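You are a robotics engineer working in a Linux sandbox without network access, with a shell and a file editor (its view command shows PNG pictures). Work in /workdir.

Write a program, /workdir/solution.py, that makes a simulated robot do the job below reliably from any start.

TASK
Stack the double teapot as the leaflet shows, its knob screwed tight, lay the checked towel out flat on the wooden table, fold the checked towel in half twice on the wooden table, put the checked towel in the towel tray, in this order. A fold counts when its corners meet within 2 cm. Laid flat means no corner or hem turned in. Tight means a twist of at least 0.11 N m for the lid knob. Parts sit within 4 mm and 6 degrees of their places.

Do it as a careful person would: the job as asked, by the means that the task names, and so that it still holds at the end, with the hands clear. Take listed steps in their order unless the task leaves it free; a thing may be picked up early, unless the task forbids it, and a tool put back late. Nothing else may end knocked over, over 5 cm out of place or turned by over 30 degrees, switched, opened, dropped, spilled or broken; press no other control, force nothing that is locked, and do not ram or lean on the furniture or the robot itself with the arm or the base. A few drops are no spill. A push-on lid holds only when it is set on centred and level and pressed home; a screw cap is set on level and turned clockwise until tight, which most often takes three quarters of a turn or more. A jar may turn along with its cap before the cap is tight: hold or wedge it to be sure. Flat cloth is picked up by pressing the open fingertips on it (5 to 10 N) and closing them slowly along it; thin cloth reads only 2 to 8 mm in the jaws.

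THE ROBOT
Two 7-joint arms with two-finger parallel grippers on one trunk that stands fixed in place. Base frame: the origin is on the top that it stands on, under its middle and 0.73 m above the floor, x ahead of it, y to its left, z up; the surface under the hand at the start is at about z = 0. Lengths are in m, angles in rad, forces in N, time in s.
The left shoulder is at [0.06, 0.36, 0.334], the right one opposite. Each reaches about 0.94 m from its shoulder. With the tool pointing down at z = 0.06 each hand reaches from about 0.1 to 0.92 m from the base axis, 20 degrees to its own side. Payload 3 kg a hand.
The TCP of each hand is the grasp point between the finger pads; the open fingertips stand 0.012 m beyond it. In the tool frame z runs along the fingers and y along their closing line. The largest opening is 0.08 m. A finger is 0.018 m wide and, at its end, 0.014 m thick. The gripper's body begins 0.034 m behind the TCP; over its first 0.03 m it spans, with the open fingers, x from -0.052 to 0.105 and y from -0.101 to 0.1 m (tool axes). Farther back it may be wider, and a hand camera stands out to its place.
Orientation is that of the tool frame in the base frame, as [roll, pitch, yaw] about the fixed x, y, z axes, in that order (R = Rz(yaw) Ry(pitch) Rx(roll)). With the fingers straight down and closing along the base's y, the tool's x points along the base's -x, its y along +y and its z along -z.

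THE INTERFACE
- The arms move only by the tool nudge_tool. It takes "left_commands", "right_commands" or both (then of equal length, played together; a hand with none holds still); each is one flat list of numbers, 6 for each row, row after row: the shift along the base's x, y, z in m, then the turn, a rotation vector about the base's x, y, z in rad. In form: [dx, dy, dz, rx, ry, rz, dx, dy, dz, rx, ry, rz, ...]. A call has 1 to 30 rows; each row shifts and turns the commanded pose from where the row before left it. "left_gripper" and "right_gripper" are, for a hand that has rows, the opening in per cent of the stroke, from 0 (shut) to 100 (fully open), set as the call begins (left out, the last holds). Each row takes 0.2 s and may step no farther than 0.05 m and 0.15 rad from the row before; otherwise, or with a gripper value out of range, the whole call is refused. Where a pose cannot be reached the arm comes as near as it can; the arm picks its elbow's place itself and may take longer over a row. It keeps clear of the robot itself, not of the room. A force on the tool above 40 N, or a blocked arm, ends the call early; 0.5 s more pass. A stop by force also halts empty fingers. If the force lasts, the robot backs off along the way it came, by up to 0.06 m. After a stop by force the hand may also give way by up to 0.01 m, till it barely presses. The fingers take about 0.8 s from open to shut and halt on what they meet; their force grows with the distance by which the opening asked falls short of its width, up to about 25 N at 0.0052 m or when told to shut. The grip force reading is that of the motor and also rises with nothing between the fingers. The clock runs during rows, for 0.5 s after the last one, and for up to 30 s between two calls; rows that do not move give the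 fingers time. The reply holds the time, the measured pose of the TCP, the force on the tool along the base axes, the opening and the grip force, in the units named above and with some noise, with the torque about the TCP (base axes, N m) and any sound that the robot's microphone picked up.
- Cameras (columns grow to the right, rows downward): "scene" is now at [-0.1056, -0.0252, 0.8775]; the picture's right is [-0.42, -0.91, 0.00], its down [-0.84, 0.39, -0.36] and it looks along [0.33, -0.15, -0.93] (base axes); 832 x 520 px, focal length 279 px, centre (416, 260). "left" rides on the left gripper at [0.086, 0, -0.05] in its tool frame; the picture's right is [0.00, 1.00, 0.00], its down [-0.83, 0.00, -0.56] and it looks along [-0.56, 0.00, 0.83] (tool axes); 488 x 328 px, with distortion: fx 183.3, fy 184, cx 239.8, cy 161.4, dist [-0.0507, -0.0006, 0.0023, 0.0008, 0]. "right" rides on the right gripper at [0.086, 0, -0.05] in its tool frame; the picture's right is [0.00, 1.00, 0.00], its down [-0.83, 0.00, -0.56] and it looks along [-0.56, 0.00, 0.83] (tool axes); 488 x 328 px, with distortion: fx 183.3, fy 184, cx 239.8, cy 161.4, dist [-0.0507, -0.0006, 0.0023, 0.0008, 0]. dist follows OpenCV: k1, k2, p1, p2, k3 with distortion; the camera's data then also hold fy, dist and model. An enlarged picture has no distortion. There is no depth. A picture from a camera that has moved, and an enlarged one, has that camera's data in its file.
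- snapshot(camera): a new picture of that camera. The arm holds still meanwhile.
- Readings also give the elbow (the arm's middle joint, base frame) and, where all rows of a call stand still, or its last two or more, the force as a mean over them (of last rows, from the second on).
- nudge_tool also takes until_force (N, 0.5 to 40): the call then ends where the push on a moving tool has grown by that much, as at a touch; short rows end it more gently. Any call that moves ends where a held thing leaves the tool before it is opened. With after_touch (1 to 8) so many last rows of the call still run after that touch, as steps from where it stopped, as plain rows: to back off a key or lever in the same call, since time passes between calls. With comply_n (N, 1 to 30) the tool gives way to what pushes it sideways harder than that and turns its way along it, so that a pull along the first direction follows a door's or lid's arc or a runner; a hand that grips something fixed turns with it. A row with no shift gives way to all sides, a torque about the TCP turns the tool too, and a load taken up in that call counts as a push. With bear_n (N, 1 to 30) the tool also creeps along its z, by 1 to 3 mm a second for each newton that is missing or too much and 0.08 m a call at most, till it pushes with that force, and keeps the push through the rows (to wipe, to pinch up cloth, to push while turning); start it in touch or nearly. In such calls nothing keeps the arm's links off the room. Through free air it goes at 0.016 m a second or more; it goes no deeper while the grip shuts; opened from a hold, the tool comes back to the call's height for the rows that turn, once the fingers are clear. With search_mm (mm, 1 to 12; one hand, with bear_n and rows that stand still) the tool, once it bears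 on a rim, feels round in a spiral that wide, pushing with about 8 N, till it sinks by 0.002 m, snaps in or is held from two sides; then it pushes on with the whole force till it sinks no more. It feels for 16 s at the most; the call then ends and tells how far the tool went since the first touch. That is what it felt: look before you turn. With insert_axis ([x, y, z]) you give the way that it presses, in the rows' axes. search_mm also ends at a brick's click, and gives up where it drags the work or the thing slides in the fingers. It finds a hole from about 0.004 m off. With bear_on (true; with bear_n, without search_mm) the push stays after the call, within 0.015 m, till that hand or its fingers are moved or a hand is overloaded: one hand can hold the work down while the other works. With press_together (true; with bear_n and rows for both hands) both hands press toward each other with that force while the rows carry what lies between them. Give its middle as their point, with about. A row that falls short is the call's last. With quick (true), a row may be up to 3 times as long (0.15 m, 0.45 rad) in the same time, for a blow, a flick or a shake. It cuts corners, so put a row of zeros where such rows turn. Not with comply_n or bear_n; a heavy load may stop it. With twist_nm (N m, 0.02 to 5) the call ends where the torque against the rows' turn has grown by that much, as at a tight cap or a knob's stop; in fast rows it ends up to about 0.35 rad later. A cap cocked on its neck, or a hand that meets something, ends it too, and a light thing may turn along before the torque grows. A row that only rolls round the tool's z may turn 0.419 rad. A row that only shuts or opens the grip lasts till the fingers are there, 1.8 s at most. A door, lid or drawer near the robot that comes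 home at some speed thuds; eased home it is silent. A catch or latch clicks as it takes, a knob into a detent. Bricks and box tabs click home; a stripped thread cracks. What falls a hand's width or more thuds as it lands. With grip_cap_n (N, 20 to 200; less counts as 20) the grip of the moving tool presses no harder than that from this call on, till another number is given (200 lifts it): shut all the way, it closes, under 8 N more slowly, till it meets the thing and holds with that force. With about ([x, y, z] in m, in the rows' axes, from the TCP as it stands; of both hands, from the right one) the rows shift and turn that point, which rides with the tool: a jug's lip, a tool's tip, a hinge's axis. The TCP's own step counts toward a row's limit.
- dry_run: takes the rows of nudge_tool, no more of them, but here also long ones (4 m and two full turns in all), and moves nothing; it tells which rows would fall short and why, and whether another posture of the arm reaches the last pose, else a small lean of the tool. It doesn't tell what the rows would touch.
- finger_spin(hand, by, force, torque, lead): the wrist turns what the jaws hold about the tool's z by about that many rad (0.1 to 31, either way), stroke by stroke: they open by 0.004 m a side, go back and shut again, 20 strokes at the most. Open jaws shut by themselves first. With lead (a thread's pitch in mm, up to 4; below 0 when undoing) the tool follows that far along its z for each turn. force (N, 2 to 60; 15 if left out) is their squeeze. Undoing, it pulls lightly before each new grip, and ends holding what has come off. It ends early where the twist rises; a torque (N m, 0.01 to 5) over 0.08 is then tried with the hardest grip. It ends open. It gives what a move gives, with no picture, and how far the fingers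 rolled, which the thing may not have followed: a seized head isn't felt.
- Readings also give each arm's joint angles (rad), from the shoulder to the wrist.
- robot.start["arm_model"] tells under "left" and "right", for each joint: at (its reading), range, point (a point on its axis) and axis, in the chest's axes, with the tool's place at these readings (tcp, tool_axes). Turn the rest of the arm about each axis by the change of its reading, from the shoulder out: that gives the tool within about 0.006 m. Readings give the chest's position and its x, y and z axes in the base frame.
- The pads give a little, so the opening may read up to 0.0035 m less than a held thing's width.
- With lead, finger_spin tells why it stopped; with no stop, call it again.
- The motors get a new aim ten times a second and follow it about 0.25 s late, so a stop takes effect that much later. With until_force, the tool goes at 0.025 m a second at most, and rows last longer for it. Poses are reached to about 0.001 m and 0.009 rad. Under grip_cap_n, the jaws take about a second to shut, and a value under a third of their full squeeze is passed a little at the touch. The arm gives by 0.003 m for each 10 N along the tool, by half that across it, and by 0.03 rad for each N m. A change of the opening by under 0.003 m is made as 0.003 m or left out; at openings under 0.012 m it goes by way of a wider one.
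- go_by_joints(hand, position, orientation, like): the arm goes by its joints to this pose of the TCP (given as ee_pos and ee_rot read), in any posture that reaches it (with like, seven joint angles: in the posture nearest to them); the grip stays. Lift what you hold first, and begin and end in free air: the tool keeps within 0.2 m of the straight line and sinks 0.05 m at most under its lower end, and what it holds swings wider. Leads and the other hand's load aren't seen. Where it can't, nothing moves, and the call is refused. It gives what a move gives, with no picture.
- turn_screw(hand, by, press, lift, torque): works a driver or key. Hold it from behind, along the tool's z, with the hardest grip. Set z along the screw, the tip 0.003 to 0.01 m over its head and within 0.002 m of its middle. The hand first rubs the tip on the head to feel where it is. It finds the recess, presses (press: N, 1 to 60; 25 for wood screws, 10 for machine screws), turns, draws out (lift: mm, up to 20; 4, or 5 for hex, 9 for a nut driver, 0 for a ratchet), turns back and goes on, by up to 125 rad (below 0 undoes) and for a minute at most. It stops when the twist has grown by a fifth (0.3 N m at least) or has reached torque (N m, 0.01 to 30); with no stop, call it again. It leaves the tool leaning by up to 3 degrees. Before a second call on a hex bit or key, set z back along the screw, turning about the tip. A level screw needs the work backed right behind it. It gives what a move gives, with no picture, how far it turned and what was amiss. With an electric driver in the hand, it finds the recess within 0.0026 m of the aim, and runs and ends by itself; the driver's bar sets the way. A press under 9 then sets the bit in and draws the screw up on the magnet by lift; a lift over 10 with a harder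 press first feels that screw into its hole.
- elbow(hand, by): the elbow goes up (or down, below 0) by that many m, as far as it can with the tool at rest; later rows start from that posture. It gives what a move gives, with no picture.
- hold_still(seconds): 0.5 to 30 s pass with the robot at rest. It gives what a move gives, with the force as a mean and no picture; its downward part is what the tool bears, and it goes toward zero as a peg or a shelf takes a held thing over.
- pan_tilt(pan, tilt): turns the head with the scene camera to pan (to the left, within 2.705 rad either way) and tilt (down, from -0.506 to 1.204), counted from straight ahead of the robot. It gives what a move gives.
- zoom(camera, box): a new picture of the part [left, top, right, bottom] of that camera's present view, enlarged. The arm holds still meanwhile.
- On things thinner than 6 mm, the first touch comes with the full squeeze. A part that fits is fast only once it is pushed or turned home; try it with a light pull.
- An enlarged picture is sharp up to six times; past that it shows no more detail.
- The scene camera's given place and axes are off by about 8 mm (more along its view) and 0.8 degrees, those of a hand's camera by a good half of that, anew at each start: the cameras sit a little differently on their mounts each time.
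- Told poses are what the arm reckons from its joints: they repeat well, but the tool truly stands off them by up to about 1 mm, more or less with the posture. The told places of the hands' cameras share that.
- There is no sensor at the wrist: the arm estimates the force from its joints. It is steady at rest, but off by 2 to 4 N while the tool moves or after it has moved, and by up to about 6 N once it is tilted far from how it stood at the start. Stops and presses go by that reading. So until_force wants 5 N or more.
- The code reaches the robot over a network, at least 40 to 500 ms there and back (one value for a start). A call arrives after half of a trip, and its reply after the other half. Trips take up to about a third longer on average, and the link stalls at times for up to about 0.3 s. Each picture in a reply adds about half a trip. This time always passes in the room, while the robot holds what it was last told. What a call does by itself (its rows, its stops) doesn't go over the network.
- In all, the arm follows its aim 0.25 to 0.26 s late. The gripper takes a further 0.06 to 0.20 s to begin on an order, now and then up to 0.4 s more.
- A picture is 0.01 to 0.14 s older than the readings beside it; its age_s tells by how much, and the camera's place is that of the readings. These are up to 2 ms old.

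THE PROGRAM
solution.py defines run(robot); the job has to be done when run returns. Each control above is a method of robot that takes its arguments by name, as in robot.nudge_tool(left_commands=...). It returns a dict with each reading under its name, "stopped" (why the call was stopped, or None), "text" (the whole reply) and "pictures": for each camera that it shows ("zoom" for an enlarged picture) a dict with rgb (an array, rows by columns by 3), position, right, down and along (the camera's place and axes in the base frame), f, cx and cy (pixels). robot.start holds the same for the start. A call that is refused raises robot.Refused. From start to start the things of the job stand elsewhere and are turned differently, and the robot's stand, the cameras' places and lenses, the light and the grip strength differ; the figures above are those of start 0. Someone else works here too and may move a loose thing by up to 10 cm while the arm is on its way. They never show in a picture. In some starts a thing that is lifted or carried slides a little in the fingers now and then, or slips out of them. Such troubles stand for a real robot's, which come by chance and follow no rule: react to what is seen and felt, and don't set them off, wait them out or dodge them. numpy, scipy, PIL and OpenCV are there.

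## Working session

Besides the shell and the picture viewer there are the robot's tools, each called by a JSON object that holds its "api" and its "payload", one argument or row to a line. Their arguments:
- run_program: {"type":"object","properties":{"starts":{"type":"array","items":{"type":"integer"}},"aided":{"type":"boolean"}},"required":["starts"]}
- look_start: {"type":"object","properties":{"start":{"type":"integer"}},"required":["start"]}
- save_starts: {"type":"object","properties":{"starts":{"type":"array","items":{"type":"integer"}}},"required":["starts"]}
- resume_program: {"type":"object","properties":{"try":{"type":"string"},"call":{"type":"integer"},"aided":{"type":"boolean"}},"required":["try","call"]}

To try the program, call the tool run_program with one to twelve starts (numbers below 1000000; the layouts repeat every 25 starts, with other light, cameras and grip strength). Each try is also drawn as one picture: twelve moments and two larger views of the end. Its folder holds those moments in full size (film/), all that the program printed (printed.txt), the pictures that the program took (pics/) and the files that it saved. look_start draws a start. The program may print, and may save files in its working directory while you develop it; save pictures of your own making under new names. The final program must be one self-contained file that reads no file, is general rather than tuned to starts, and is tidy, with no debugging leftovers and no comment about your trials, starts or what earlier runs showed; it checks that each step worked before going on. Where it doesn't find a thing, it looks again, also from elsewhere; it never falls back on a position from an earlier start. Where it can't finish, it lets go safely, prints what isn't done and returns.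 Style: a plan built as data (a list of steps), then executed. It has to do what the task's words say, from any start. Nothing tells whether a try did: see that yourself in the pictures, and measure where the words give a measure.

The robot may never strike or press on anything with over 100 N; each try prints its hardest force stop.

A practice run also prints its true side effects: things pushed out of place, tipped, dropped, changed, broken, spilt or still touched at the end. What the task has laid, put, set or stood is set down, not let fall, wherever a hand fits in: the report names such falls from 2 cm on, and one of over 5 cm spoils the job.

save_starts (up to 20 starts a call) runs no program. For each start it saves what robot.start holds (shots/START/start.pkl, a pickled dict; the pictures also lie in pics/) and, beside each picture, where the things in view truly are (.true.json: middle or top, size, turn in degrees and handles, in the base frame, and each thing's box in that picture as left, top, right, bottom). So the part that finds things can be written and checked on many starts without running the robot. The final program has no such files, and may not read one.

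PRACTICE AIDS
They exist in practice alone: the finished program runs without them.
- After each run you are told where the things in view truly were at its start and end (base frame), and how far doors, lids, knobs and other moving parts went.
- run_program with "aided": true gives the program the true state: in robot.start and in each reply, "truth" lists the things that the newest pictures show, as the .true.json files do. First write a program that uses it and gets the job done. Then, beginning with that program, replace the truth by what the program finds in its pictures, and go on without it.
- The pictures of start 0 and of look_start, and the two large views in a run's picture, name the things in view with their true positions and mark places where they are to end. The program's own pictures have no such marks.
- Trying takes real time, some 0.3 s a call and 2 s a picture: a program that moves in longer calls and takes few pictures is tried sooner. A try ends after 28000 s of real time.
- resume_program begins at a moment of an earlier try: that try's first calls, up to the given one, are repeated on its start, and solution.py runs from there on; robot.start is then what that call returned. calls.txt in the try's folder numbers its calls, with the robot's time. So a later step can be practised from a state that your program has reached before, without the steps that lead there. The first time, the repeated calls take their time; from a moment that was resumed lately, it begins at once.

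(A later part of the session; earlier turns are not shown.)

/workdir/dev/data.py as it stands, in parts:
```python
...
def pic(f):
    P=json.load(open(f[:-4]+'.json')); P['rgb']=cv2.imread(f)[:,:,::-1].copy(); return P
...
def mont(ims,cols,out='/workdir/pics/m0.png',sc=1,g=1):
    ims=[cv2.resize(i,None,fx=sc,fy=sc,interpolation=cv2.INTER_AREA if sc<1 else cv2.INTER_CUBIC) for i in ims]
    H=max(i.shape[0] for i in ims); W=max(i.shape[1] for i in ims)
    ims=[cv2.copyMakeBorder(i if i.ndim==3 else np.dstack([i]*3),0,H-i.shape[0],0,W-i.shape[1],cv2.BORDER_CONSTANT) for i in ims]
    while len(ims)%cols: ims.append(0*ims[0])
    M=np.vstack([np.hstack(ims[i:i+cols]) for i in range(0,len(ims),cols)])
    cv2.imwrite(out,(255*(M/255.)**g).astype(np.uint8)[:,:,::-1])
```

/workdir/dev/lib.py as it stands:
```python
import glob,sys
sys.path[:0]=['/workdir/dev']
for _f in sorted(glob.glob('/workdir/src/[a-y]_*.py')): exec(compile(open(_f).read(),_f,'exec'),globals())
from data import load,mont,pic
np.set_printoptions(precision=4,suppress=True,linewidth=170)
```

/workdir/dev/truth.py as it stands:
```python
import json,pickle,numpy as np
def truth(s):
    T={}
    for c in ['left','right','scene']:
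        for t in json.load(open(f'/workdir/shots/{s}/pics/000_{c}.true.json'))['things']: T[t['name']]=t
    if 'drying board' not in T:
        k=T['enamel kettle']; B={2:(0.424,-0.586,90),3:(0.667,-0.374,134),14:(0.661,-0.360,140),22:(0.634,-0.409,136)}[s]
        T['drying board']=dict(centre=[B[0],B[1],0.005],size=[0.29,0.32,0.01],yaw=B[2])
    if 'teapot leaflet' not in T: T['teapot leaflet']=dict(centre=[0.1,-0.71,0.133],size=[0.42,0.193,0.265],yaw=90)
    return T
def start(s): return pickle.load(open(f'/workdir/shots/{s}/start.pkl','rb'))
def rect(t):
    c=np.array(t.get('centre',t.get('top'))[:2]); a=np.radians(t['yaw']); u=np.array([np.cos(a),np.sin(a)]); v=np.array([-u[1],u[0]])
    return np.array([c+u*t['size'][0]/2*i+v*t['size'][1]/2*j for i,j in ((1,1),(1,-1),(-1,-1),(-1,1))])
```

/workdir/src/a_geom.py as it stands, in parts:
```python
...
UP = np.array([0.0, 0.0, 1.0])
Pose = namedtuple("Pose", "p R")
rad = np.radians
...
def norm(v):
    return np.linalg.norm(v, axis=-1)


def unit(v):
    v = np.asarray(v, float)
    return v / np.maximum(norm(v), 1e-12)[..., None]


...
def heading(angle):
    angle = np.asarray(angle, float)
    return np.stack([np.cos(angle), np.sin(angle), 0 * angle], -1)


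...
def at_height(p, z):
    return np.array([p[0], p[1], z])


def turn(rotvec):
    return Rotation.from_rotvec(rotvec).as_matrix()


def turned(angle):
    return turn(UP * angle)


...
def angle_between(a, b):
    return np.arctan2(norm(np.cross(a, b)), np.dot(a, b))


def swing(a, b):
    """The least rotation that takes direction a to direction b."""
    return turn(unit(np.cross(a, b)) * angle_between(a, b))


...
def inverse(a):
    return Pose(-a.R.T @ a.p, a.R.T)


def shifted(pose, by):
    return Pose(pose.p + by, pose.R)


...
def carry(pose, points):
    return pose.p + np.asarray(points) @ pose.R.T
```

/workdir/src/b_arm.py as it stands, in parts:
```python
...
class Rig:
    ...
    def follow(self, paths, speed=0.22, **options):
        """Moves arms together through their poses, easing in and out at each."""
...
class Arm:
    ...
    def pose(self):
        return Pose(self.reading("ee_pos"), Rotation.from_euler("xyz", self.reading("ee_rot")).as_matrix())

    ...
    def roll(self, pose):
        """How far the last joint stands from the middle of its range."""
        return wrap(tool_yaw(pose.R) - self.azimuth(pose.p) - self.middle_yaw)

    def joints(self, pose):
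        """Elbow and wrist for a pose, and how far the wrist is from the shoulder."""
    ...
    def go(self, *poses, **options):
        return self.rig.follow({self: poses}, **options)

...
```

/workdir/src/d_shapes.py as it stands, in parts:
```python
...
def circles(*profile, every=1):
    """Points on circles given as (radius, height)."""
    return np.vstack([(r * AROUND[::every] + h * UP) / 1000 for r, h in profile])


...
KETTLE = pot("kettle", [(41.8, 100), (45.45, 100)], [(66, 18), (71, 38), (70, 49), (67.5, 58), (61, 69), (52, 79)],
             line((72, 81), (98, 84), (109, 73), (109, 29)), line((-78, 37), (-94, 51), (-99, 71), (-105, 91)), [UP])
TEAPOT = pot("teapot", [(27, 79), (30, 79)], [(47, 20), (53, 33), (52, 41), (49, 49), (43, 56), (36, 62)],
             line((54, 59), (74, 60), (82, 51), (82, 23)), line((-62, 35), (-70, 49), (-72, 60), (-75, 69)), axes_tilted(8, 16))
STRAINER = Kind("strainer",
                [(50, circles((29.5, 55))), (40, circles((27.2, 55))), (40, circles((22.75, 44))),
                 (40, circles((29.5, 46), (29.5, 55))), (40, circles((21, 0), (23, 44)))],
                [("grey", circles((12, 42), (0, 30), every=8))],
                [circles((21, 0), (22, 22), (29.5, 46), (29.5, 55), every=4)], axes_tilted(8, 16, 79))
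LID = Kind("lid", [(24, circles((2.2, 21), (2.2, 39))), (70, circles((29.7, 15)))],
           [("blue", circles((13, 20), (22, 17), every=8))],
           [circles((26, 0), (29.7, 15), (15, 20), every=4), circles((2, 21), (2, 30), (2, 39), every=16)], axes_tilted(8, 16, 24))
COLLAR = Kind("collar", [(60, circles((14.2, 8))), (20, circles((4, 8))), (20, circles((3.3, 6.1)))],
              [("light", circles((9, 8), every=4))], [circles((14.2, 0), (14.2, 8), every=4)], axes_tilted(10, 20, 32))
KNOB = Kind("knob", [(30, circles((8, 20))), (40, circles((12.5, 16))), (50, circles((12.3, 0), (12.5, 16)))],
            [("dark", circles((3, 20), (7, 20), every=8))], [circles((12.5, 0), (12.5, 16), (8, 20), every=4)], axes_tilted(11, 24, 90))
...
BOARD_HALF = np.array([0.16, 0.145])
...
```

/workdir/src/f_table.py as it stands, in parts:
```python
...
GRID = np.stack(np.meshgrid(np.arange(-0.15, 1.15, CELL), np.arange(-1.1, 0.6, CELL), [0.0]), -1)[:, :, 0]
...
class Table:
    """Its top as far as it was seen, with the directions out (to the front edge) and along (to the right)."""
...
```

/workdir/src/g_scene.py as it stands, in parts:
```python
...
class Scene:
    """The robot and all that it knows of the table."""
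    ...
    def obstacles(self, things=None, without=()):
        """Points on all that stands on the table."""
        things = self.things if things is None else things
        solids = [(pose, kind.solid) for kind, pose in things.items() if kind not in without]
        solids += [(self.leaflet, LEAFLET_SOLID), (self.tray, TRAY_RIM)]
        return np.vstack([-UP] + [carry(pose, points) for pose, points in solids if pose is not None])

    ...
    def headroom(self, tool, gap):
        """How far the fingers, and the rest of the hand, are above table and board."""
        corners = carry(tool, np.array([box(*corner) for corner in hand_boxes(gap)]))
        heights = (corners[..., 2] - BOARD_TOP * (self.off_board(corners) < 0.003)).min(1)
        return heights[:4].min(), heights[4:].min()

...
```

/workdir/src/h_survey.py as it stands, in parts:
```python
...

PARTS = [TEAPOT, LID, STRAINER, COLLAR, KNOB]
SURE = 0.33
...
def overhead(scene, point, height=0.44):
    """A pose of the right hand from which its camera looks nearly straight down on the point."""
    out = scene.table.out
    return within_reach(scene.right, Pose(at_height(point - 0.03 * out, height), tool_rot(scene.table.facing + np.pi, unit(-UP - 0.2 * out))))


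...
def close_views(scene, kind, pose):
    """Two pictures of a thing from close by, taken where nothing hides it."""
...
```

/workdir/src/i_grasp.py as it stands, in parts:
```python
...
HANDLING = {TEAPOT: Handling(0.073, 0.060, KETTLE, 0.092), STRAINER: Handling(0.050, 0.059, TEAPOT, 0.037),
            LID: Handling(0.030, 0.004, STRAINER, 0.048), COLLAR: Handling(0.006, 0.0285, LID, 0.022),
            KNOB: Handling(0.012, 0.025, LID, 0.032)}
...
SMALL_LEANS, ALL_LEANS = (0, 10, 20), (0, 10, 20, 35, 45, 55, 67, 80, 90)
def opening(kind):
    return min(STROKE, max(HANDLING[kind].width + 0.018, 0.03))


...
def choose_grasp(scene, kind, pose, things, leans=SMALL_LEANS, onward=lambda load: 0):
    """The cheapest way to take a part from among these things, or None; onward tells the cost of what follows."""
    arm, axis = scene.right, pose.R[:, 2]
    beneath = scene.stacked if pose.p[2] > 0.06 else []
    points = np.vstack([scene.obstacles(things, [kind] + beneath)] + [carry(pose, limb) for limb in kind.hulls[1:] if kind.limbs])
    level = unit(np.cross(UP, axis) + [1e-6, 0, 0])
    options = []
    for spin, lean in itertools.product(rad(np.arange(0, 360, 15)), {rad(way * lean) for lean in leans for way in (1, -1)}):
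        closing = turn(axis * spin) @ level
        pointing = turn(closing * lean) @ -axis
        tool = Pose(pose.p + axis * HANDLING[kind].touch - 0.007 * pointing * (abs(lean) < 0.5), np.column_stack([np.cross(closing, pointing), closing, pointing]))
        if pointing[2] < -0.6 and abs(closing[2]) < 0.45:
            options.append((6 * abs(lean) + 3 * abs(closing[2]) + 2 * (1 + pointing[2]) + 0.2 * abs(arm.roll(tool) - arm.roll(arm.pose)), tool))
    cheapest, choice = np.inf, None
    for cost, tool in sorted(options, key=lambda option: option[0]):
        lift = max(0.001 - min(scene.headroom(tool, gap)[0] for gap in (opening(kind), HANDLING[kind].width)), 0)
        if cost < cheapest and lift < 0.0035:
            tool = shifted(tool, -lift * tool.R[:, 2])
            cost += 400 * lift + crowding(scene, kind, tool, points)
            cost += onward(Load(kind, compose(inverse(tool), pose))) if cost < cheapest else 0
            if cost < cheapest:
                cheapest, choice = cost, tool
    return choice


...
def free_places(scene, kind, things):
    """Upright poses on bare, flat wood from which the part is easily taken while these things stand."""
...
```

```bash
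cd /workdir && cat > dev/mock.py <<'EOF'
"""Planner test without vision or physics: python dev/mock.py [layouts]"""
import sys; sys.path.insert(0,'/workdir/dev')
import lib; from lib import *
from truth import truth,start
G=lib.__dict__; exec(open('/workdir/src/z_plan.py').read(),G)
N={KETTLE:'enamel kettle',TEAPOT:'enamel teapot',STRAINER:'tea strainer',LID:'teapot lid',KNOB:'lid knob',COLLAR:'knob collar'}
class Bot:
    class Refused(Exception): pass
    def __init__(s,st): s.start={k:v for k,v in st.items() if k!='pictures'}; s.st=dict(s.start); s.rows=0; s.out=0
    def nudge_tool(s,**a):
        for h in('left','right'):
            if h+'_commands' not in a: continue
            p=np.array(s.st[h+'_ee_pos']); R=Rotation.from_euler('xyz',s.st[h+'_ee_rot']).as_matrix(); arm=getattr(s.scene,h)
            for r in np.reshape(a[h+'_commands'],(-1,6)):
                assert norm(r[:3])<=0.05 and (norm(r[3:])<=0.15 or norm(r[3:5])<1e-9 and abs(r[5])<=0.419),r
                p=p+r[:3]; R=turn(r[3:])@R; s.rows+=1; s.out=max(s.out,arm.joints(Pose(p,R))[2]-0.712)
            s.st[h+'_ee_pos']=p; s.st[h+'_ee_rot']=Rotation.from_matrix(R).as_euler('xyz')
            if h+'_gripper' in a:
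                g=a[h+'_gripper']*0.0008
                if g==0:
                    k=min(s.scene.things,key=lambda k:norm(carry(s.scene.things[k],UP*(HANDLING[k].touch if k in HANDLING else 9))-p)); g=HANDLING[k].width
                s.st[h+'_finger_gap']=g
        return dict(s.st,stopped=None,text='')
def build(n,rng,jitter=0):
    T=truth(n); b=Bot(start(n)); sc=b.scene=Scene(b); sy=rad(T['wooden table']['yaw']-90)
    tb=Table.__new__(Table); tb.facing=sy; tb.out,tb.along=heading(sy),heading(sy-np.pi/2); c=np.array(T['wooden table']['top']); tb.edge=c@tb.out+0.395
    tb.top=(abs((GRID-c)@tb.out)<0.395)&(abs((GRID-c)@tb.along)<0.69); sc.table=tb
    sc.board=Pose(at_height(T['drying board']['centre'],0),turned(rad(T['drying board']['yaw']-90)))
    t=T['teapot leaflet']; R=turned(rad(t['yaw']-90)); sc.leaflet=Pose(at_height(t['centre'],0)+R@[0.0965,0,0],R)
    t=T['towel tray']; sc.tray=Pose(at_height(t.get('top',t.get('centre')),0),turned(rad(t['yaw'])))
    for k,m in N.items():
        t=T[m]; c=np.array(t['centre']); l=carry(inverse(sc.board),c); e=abs(l[:2])-BOARD_HALF
        d=np.r_[np.maximum(e,0)*np.sign(l[:2]),0] if (e>0).all() else np.eye(3)[e.argmax()]*np.sign(l[e.argmax()]); d=sc.board.R@unit(d)
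        if t['tilt']>60: d=heading(rng.uniform(0,7))
        R=swing(UP,np.cos(rad(t['tilt']))*UP+np.sin(rad(t['tilt']))*d)@turned(rad(t['yaw'])); p=c-R@k.centre; p[2]=t['foot_top_z'][0]-(k.solid@R[2]).min()
        sc.things[k]=Pose(p,R)
    pts=sc.obstacles(); tb.bare=tb.top&(cKDTree(pts[:,:2]).query(GRID[...,:2])[0]>0.015)&(norm(GRID-T['checked towel']['centre'])>0.17)
    return b,sc
def m_inspect(scene,kind,pose): close_views(scene,kind,pose); scene.things[kind]=pose; return True
G.update(look=lambda *a:None,inspect=m_inspect,fit=lambda k,p,*a,**kw:(1,p[0]),seen_in_hand=lambda *a:None,quality=lambda *a:1)
_pick=G['pick']; notes=[]
def m_pick(sc,k,tool):
    notes.append('%s%.0f/%.0f'%(k.name[:2],np.degrees(angle_between(-tool.R[:,2],sc.things[k].R[:,2])),np.degrees(angle_between(tool.R[:,2],-UP)))); _pick(sc,k,tool)
G['pick']=m_pick
if __name__=='__main__':
    import time
    for i,n in enumerate([int(a) for a in sys.argv[1:]] or range(25)):
        b,sc=build(n,np.random.default_rng(i)); notes.clear(); t0=time.time()
        sc.rig.follow({sc.right:[overhead(sc,sc.things[KETTLE].p,0.25)]}); b.out=0
        try:
            for step in G['PLAN'][1:7]: step.action(sc,*step.arguments)
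        except Trouble as t: notes.append('TROUBLE '+str(t))
        print(n,*notes,'rows',b.rows,'out %.3f'%b.out,'%.0fs'%(time.time()-t0))
EOF
python dev/mock.py; python -c "
import sys; sys.path.insert(0,'dev')
from data import *
f=lambda s,i: pic(sorted(glob.glob(f'runs/029_start{s}/pics/*_zoom.png'))[i-1])['rgb']
mont([f(33,37),f(29,33),f(43,19),f(29,14)],4,g=0.6,sc=0.75)
"
```

```text
0 te0/0 TROUBLE the teapot does not sit right rows 64 out 0.000 1s
1 te0/0 TROUBLE the teapot does not sit right rows 74 out 0.000 1s
2 te0/0 TROUBLE the teapot does not sit right rows 66 out 0.000 1s
3 TROUBLE no way to take the collar rows 18 out 0.000 1s
4 TROUBLE no way to take the strainer rows 18 out 0.000 0s
5 te0/9 TROUBLE the teapot does not sit right rows 68 out 0.000 1s
6 te0/9 TROUBLE the teapot does not sit right rows 85 out 0.000 1s
7 te0/17 TROUBLE the teapot does not sit right rows 80 out 0.000 1s
8 te0/0 TROUBLE the teapot does not sit right rows 64 out 0.000 1s
9 te0/0 TROUBLE the teapot does not sit right rows 64 out 0.000 1s
10 te0/0 TROUBLE the teapot does not sit right rows 65 out 0.000 1s
11 te0/8 TROUBLE the teapot does not sit right rows 68 out 0.000 1s
12 te0/11 TROUBLE the teapot does not sit right rows 93 out 0.000 1s
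13 te0/0 TROUBLE the teapot does not sit right rows 69 out 0.000 1s
14 te0/1 TROUBLE the teapot does not sit right rows 81 out 0.000 1s
15 te0/0 TROUBLE the teapot does not sit right rows 64 out 0.000 1s
16 te0/10 TROUBLE the teapot does not sit right rows 65 out 0.000 1s
17 te0/0 TROUBLE the teapot does not sit right rows 64 out 0.000 1s
18 TROUBLE no way to take the strainer rows 19 out 0.000 0s
19 te0/11 TROUBLE the teapot does not sit right rows 89 out 0.000 1s
20 te0/0 TROUBLE the teapot does not sit right rows 64 out 0.000 1s
21 te0/0 TROUBLE the teapot does not sit right rows 82 out 0.000 1s
22 te0/0 TROUBLE the teapot does not sit right rows 64 out 0.000 1s
23 TROUBLE no way to take the collar rows 19 out 0.000 1s
24 te0/0 TROUBLE the teapot does not sit right rows 61 out 0.000 1s
```

View /workdir/pics/m0.png

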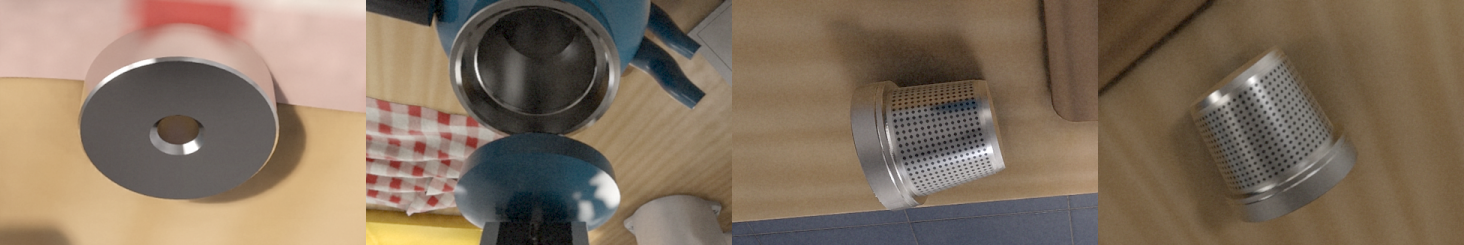

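```bash
cd /workdir && grep detect runs/029_start27/log.txt | cut -c1-120; python - <<'EOF'
s=open('src/d_shapes.py').read()
s=s.replace('[("light", circles((9, 8), every=4))]','[("grey", circles((9, 8), every=4))]')
s=s.replace("(70, circles((29.7, 15)))],","(70, circles((29.7, 15))), (50, circles((29.7, 7), (29.7, 15)))],")
open('src/d_shapes.py','w').write(s)
s=open('src/h_survey.py').read()
s=s.replace("STRAINER, COLLAR, KNOB]","STRAINER, KNOB, COLLAR]")
open('src/h_survey.py','w').write(s)
s=open('src/i_grasp.py').read()
i=s.index("    options = []\n    for spin, lean");j=s.index("            tool = shifted(tool, -lift")
s=s[:i]+'''    options = []
    for spin, lean in itertools.product(rad(np.arange(0, 360, 15)), {rad(way * lean) for lean in leans for way in (1, -1)}):
        closing = turn(axis * spin) @ level
        pointing = turn(closing * lean) @ -axis
        R, deep = np.column_stack([np.cross(closing, pointing), closing, pointing]), abs(lean) > 0.5
        for aside in (0, -0.005, 0.005) if pointing[2] < -0.6 and abs(closing[2]) < 0.45 else ():
            tool = Pose(pose.p + axis * HANDLING[kind].touch + R @ [aside, 0, 0 if deep else -0.007], R)
            awkward = 6 * abs(lean) + 3 * abs(closing[2]) + 2 * (1 + pointing[2]) + 500 * abs(aside)
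            options.append((awkward + 0.2 * abs(arm.roll(tool) - arm.roll(arm.pose)), tool, 0.009 if deep else 0.0035))
    cheapest, choice = np.inf, None
    for cost, tool, spare in sorted(options, key=lambda option: option[0]):
        if cost > cheapest:
            break
        lift = max(0.001 - min(scene.headroom(tool, gap)[0] for gap in (opening(kind), HANDLING[kind].width)), 0)
        if lift < spare:
'''+s[j:]
open('src/i_grasp.py','w').write(s)
s=open('dev/mock.py').read()
s=s.replace("quality=lambda *a:1)","quality=lambda *a:1,feel_way=lambda arm,g,*a,**k:arm.go(g) or True)")
open('dev/mock.py','w').write(s)
EOF
python dev/mock.py; python - <<'EOF'
import sys; sys.path.insert(0,'dev')
from mock import *
b,sc=build(18,np.random.default_rng(0)); sc.rig.follow({sc.right:[overhead(sc,sc.things[KETTLE].p,0.25)]})
print(len(free_places(sc,STRAINER,sc.things)), sc.things[STRAINER].R[:,2], choose_grasp(sc,STRAINER,sc.things[STRAINER],sc.things,ALL_LEANS))
EOF
```

```text
6 detect kettle[(0.59, [0.394, -0.516])] [c8 p6 0.3s]
23 detect teapot[(0.58, [0.359, -0.674])] [c16 p10 1.3s]
23 detect lid[(0.74, [0.589, -0.667])] [c16 p10 0.6s]
23 detect strainer[(0.53, [0.512, -0.744]), (0.12, [0.542, -0.522]), (0.1, [0.372, -0.934])] [c16 p10 2.0s]
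23 detect collar[(0.79, [0.57, -0.51])] [c16 p10 0.5s]
23 detect knob[(0.65, [0.581, -0.423])] [c16 p10 0.5s]
0 te0/0 st0/0 li0/0 co0/0 kn10/10 rows 264 out 0.000 4s
1 te0/0 st0/0 li0/0 co20/20 kn0/0 rows 278 out 0.000 3s
2 te0/0 st0/14 li0/19 co10/10 kn0/0 rows 280 out 0.000 4s
3 co35/3 te0/1 st10/10 li10/11 co0/32 kn10/10 rows 391 out 0.000 7s
4 st90/11 st35/44 te0/0 st0/0 li0/0 co0/0 kn0/0 rows 393 out 0.000 7s
5 te0/9 st20/5 li0/17 co0/0 kn0/0 rows 280 out 0.000 4s
6 te0/9 st0/0 li10/10 co0/0 kn0/0 rows 317 out 0.000 4s
7 te0/17 st0/0 li0/0 co0/0 kn10/10 rows 288 out 0.000 4s
8 te0/0 st0/0 li0/4 co0/6 kn0/0 rows 272 out 0.000 3s
9 te0/0 st0/0 li0/0 co0/0 kn0/0 rows 266 out 0.000 4s
10 te0/0 st0/0 li0/0 co0/0 kn10/10 rows 290 out 0.000 5s
11 te0/8 st0/0 li10/10 co0/0 kn0/0 rows 283 out 0.000 4s
12 te0/11 st10/5 li10/10 co0/0 kn10/10 rows 295 out 0.000 3s
13 te0/0 st0/0 li0/0 co0/0 kn0/0 rows 267 out 0.000 3s
14 te0/1 st0/0 li0/15 co0/0 kn0/0 rows 278 out 0.000 4s
15 te0/0 st0/0 li10/6 co10/10 kn0/0 rows 287 out 0.000 4s
16 te0/10 st0/0 li0/0 co0/33 kn0/0 rows 297 out 0.000 3s
17 te0/0 st0/0 li0/0 co0/0 kn0/0 rows 268 out 0.000 4s
18 st67/13 te0/11 st0/0 li0/0 co10/10 kn0/0 rows 383 out 0.000 8s
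19 te0/11 st10/10 li0/0 co0/0 kn0/0 rows 302 out 0.000 5s
20 te0/0 st0/14 li10/10 co10/10 kn0/0 rows 260 out 0.000 4s
21 te0/0 st0/0 li0/0 co0/0 kn0/0 rows 289 out 0.000 4s
22 te0/0 st10/10 li0/0 co10/10 kn0/0 rows 286 out 0.000 5s
23 TROUBLE no way to take the collar rows 19 out 0.000 3s
24 te0/0 st0/0 li0/0 co0/0 kn0/0 rows 279 out 0.000 4s
8 [-0.2471 -0.9533  0.1736] None
```

```bash
cd /workdir && wc -l src/*.py dev/*.py && cat mk && cat src/a_geom.py src/b_arm.py
```

```text
    98 src/a_geom.py
   134 src/b_arm.py
   151 src/c_view.py
    90 src/d_shapes.py
   177 src/e_fit.py
    56 src/f_table.py
    85 src/g_scene.py
   162 src/h_survey.py
   179 src/i_grasp.py
   154 src/j_teapot.py
    56 src/z_plan.py
   111 dev/base.py
    21 dev/data.py
    16 dev/draw.py
     5 dev/lib.py
    53 dev/mock.py
    11 dev/mont.py
    13 dev/t1.py
    38 dev/t_cal.py
    13 dev/t_close.py
    29 dev/t_col.py
    24 dev/t_glob.py
    27 dev/t_prof.py
    31 dev/t_prof2.py
    18 dev/t_side.py
    20 dev/t_table.py
    14 dev/truth.py
    31 dev/vis.py
    52 dev/x_dbg.py
    40 dev/x_gather.py
    26 dev/x_screw.py
    18 dev/x_stack.py
    19 dev/x_tq.py
  1972 total
#!/bin/bash
# mk [extras...]: build solution.py from src (plus development files)
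cd /workdir; cat src/[a-z]_*.py "$@" > solution.py; python -m py_compile solution.py
import itertools
from collections import namedtuple

import cv2
import numpy as np
from scipy.optimize import least_squares
from scipy.spatial import cKDTree
from scipy.spatial.transform import Rotation

# ---------------------------------------------------------------- geometry

UP = np.array([0.0, 0.0, 1.0])
Pose = namedtuple("Pose", "p R")
rad = np.radians


class Trouble(Exception):
    """A step did not work out and may be tried again."""


def norm(v):
    return np.linalg.norm(v, axis=-1)


def unit(v):
    v = np.asarray(v, float)
    return v / np.maximum(norm(v), 1e-12)[..., None]


def wrap(angle):
    return (angle + np.pi) % (2 * np.pi) - np.pi


def heading(angle):
    angle = np.asarray(angle, float)
    return np.stack([np.cos(angle), np.sin(angle), 0 * angle], -1)


def bearing(v):
    return np.arctan2(v[..., 1], v[..., 0])


def at_height(p, z):
    return np.array([p[0], p[1], z])


def turn(rotvec):
    return Rotation.from_rotvec(rotvec).as_matrix()


def turned(angle):
    return turn(UP * angle)


def rotvec(R):
    return Rotation.from_matrix(R).as_rotvec()


def angle_between(a, b):
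    return np.arctan2(norm(np.cross(a, b)), np.dot(a, b))


def swing(a, b):
    """The least rotation that takes direction a to direction b."""
    return turn(unit(np.cross(a, b)) * angle_between(a, b))


def tool_rot(yaw, pointing=-UP):
    """Tool axes with the camera side toward yaw, leaned so that the fingers point as given."""
    c, s = np.cos(yaw), np.sin(yaw)
    return swing(-UP, pointing) @ np.array([[c, s, 0], [s, -c, 0], [0, 0, -1.0]])


def tool_yaw(R):
    return bearing(swing(R[:, 2], -UP) @ R[:, 0])


def compose(a, b):
    return Pose(a.p + a.R @ b.p, a.R @ b.R)


def inverse(a):
    return Pose(-a.R.T @ a.p, a.R.T)


def shifted(pose, by):
    return Pose(pose.p + by, pose.R)


def about(pose, pivot, R):
    """The pose turned about a point, with both the point and the turn given in its own frame."""
    return compose(pose, Pose(pivot - R @ pivot, R))


def carry(pose, points):
    return pose.p + np.asarray(points) @ pose.R.T


# ---------------------------------------------------------------- arms

UPPER_ARM, FOREARM, WRIST_BACK, WRIST_SIDE = 0.3266, 0.3928, 0.207, 0.088
STROKE = 0.08


class Rig:
    """The robot with its latest readings."""

    def __init__(self, robot):
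        self.robot = robot
        self.state = dict(robot.start)
        self.left, self.right = Arm(self, "left", rad(135)), Arm(self, "right", rad(225))

    def call(self, control, **arguments):
        reply = getattr(self.robot, control)(**arguments)
        self.state.update(reply)
        return reply

    def play(self, rows, gap=None, **options):
        """Plays rows, given by arm. Tells whether a stop that was asked for ended them."""
        count = len(next(iter(rows.values())))
        for part in np.array_split(np.arange(count), (count + 29) // 30):
            arguments = dict(options)
            for arm, own in rows.items():
                arguments[arm.name + "_commands"] = np.asarray(own, float)[part].ravel().tolist()
                if gap is not None:
                    arguments[arm.name + "_gripper"] = float(np.clip(100 * gap / STROKE, 0, 100))
            stopped = self.call("nudge_tool", **arguments)["stopped"]
            if stopped and ("as was asked" in stopped or "by the amount" in stopped):
                return True
            if stopped:
                raise Trouble(stopped)
        return False

    def follow(self, paths, speed=0.22, **options):
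        """Moves arms together through their poses, easing in and out at each."""
        rows = {arm: [] for arm in paths}
        last = {arm: arm.pose for arm in paths}
        for goals in zip(*paths.values()):
            legs = {arm: arm.leg(last[arm], goal) for arm, goal in zip(paths, goals)}
            for arm, own in paced(legs, speed).items():
                rows[arm] += own
            last = dict(zip(paths, goals))
        return self.play(rows, **options)


def row_between(a, b):
    return np.r_[b.p - a.p, rotvec(b.R @ a.R.T)]


def paced(legs, speed):
    """Rows for legs (functions from 0..1 to poses) that start and end slowly."""
    effort = 0.0
    for leg in legs.values():
        poses = [leg(u) for u in np.linspace(0, 1, 9)]
        steps = np.array([row_between(a, b) for a, b in zip(poses, poses[1:])])
        effort = max(effort, 8 * norm(steps[:, :3]).max() / (0.2 * speed), 8 * norm(steps[:, 3:]).max() / 0.14)
    for count in itertools.count(1):
        shares = np.minimum(0.5 * np.minimum(np.arange(1, count + 1), np.arange(count, 0, -1)), 1.0)
        if shares.sum() >= effort:
            break
    marks = np.r_[0, np.cumsum(shares) / shares.sum()]
    poses = {arm: [leg(u) for u in marks] for arm, leg in legs.items()}
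    return {arm: [row_between(a, b) for a, b in zip(own, own[1:])] for arm, own in poses.items()}


class Arm:
    def __init__(self, rig, name, middle_yaw):
        self.rig, self.name, self.middle_yaw = rig, name, middle_yaw
        self.shoulder = np.array(rig.state["chest position"]) + rig.state["arm_model"][name]["point"][0]
        self.mount, self.wood, self.load = np.zeros(6), None, None

    def reading(self, key):
        return np.array(self.rig.state[self.name + "_" + key], float)

    @property
    def pose(self):
        return Pose(self.reading("ee_pos"), Rotation.from_euler("xyz", self.reading("ee_rot")).as_matrix())

    @property
    def gap(self):
        return float(self.reading("finger_gap"))

    def azimuth(self, p):
        return bearing(p - self.shoulder)

    def radius(self, p):
        return norm((p - self.shoulder)[:2])

    def roll(self, pose):
        """How far the last joint stands from the middle of its range."""
        return wrap(tool_yaw(pose.R) - self.azimuth(pose.p) - self.middle_yaw)

    def joints(self, pose):
        """Elbow and wrist for a pose, and how far the wrist is from the shoulder."""
        outward = unit(np.cross(pose.R[:, 2], heading(self.azimuth(pose.p) - np.pi / 2))) * -1
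        wrist = pose.p - WRIST_BACK * pose.R[:, 2] - WRIST_SIDE * outward
        span, along = norm(wrist - self.shoulder), unit(wrist - self.shoulder)
        run = min((UPPER_ARM ** 2 - FOREARM ** 2 + span ** 2) / (2 * span), UPPER_ARM)
        rise = np.sqrt(max(UPPER_ARM ** 2 - run ** 2, 0))
        return self.shoulder + run * along + rise * unit(UP - along[2] * along), wrist, span

    def reaches(self, pose):
        return 0.225 < self.joints(pose)[2] < 0.712 and abs(self.roll(pose)) < rad(152)

    def leg(self, a, b):
        """The way between two poses: straight if short, else round the shoulder."""
        start, sweep = self.azimuth(a.p), wrap(self.azimuth(b.p) - self.azimuth(a.p))
        yaw, spin = tool_yaw(a.R), sweep + self.roll(b) - self.roll(a)
        near = min(self.radius(a.p), self.radius(b.p))
        curved = self.radius((a.p + b.p) / 2) < min(near, 0.36) - 0.01

        def pose_at(u):
            p = a.p + u * (b.p - a.p)
            if curved:
                reach = self.radius(a.p) + u * (self.radius(b.p) - self.radius(a.p))
                p = at_height(self.shoulder + reach * heading(start + u * sweep), p[2])
            return Pose(p, tool_rot(yaw + u * spin, unit((1 - u) * a.R[:, 2] + u * b.R[:, 2])))

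        return pose_at

    def go(self, *poses, **options):
        return self.rig.follow({self: poses}, **options)

    def nudge(self, by, count=1, spin=0.0, rest=0, **options):
        rows = [np.r_[np.asarray(by) / count, UP * spin / count]] * count + [np.zeros(6)] * rest
        return self.rig.play({self: rows}, **options)

    def set_gap(self, gap):
        self.nudge(0 * UP, gap=gap)
        return self.gap
```

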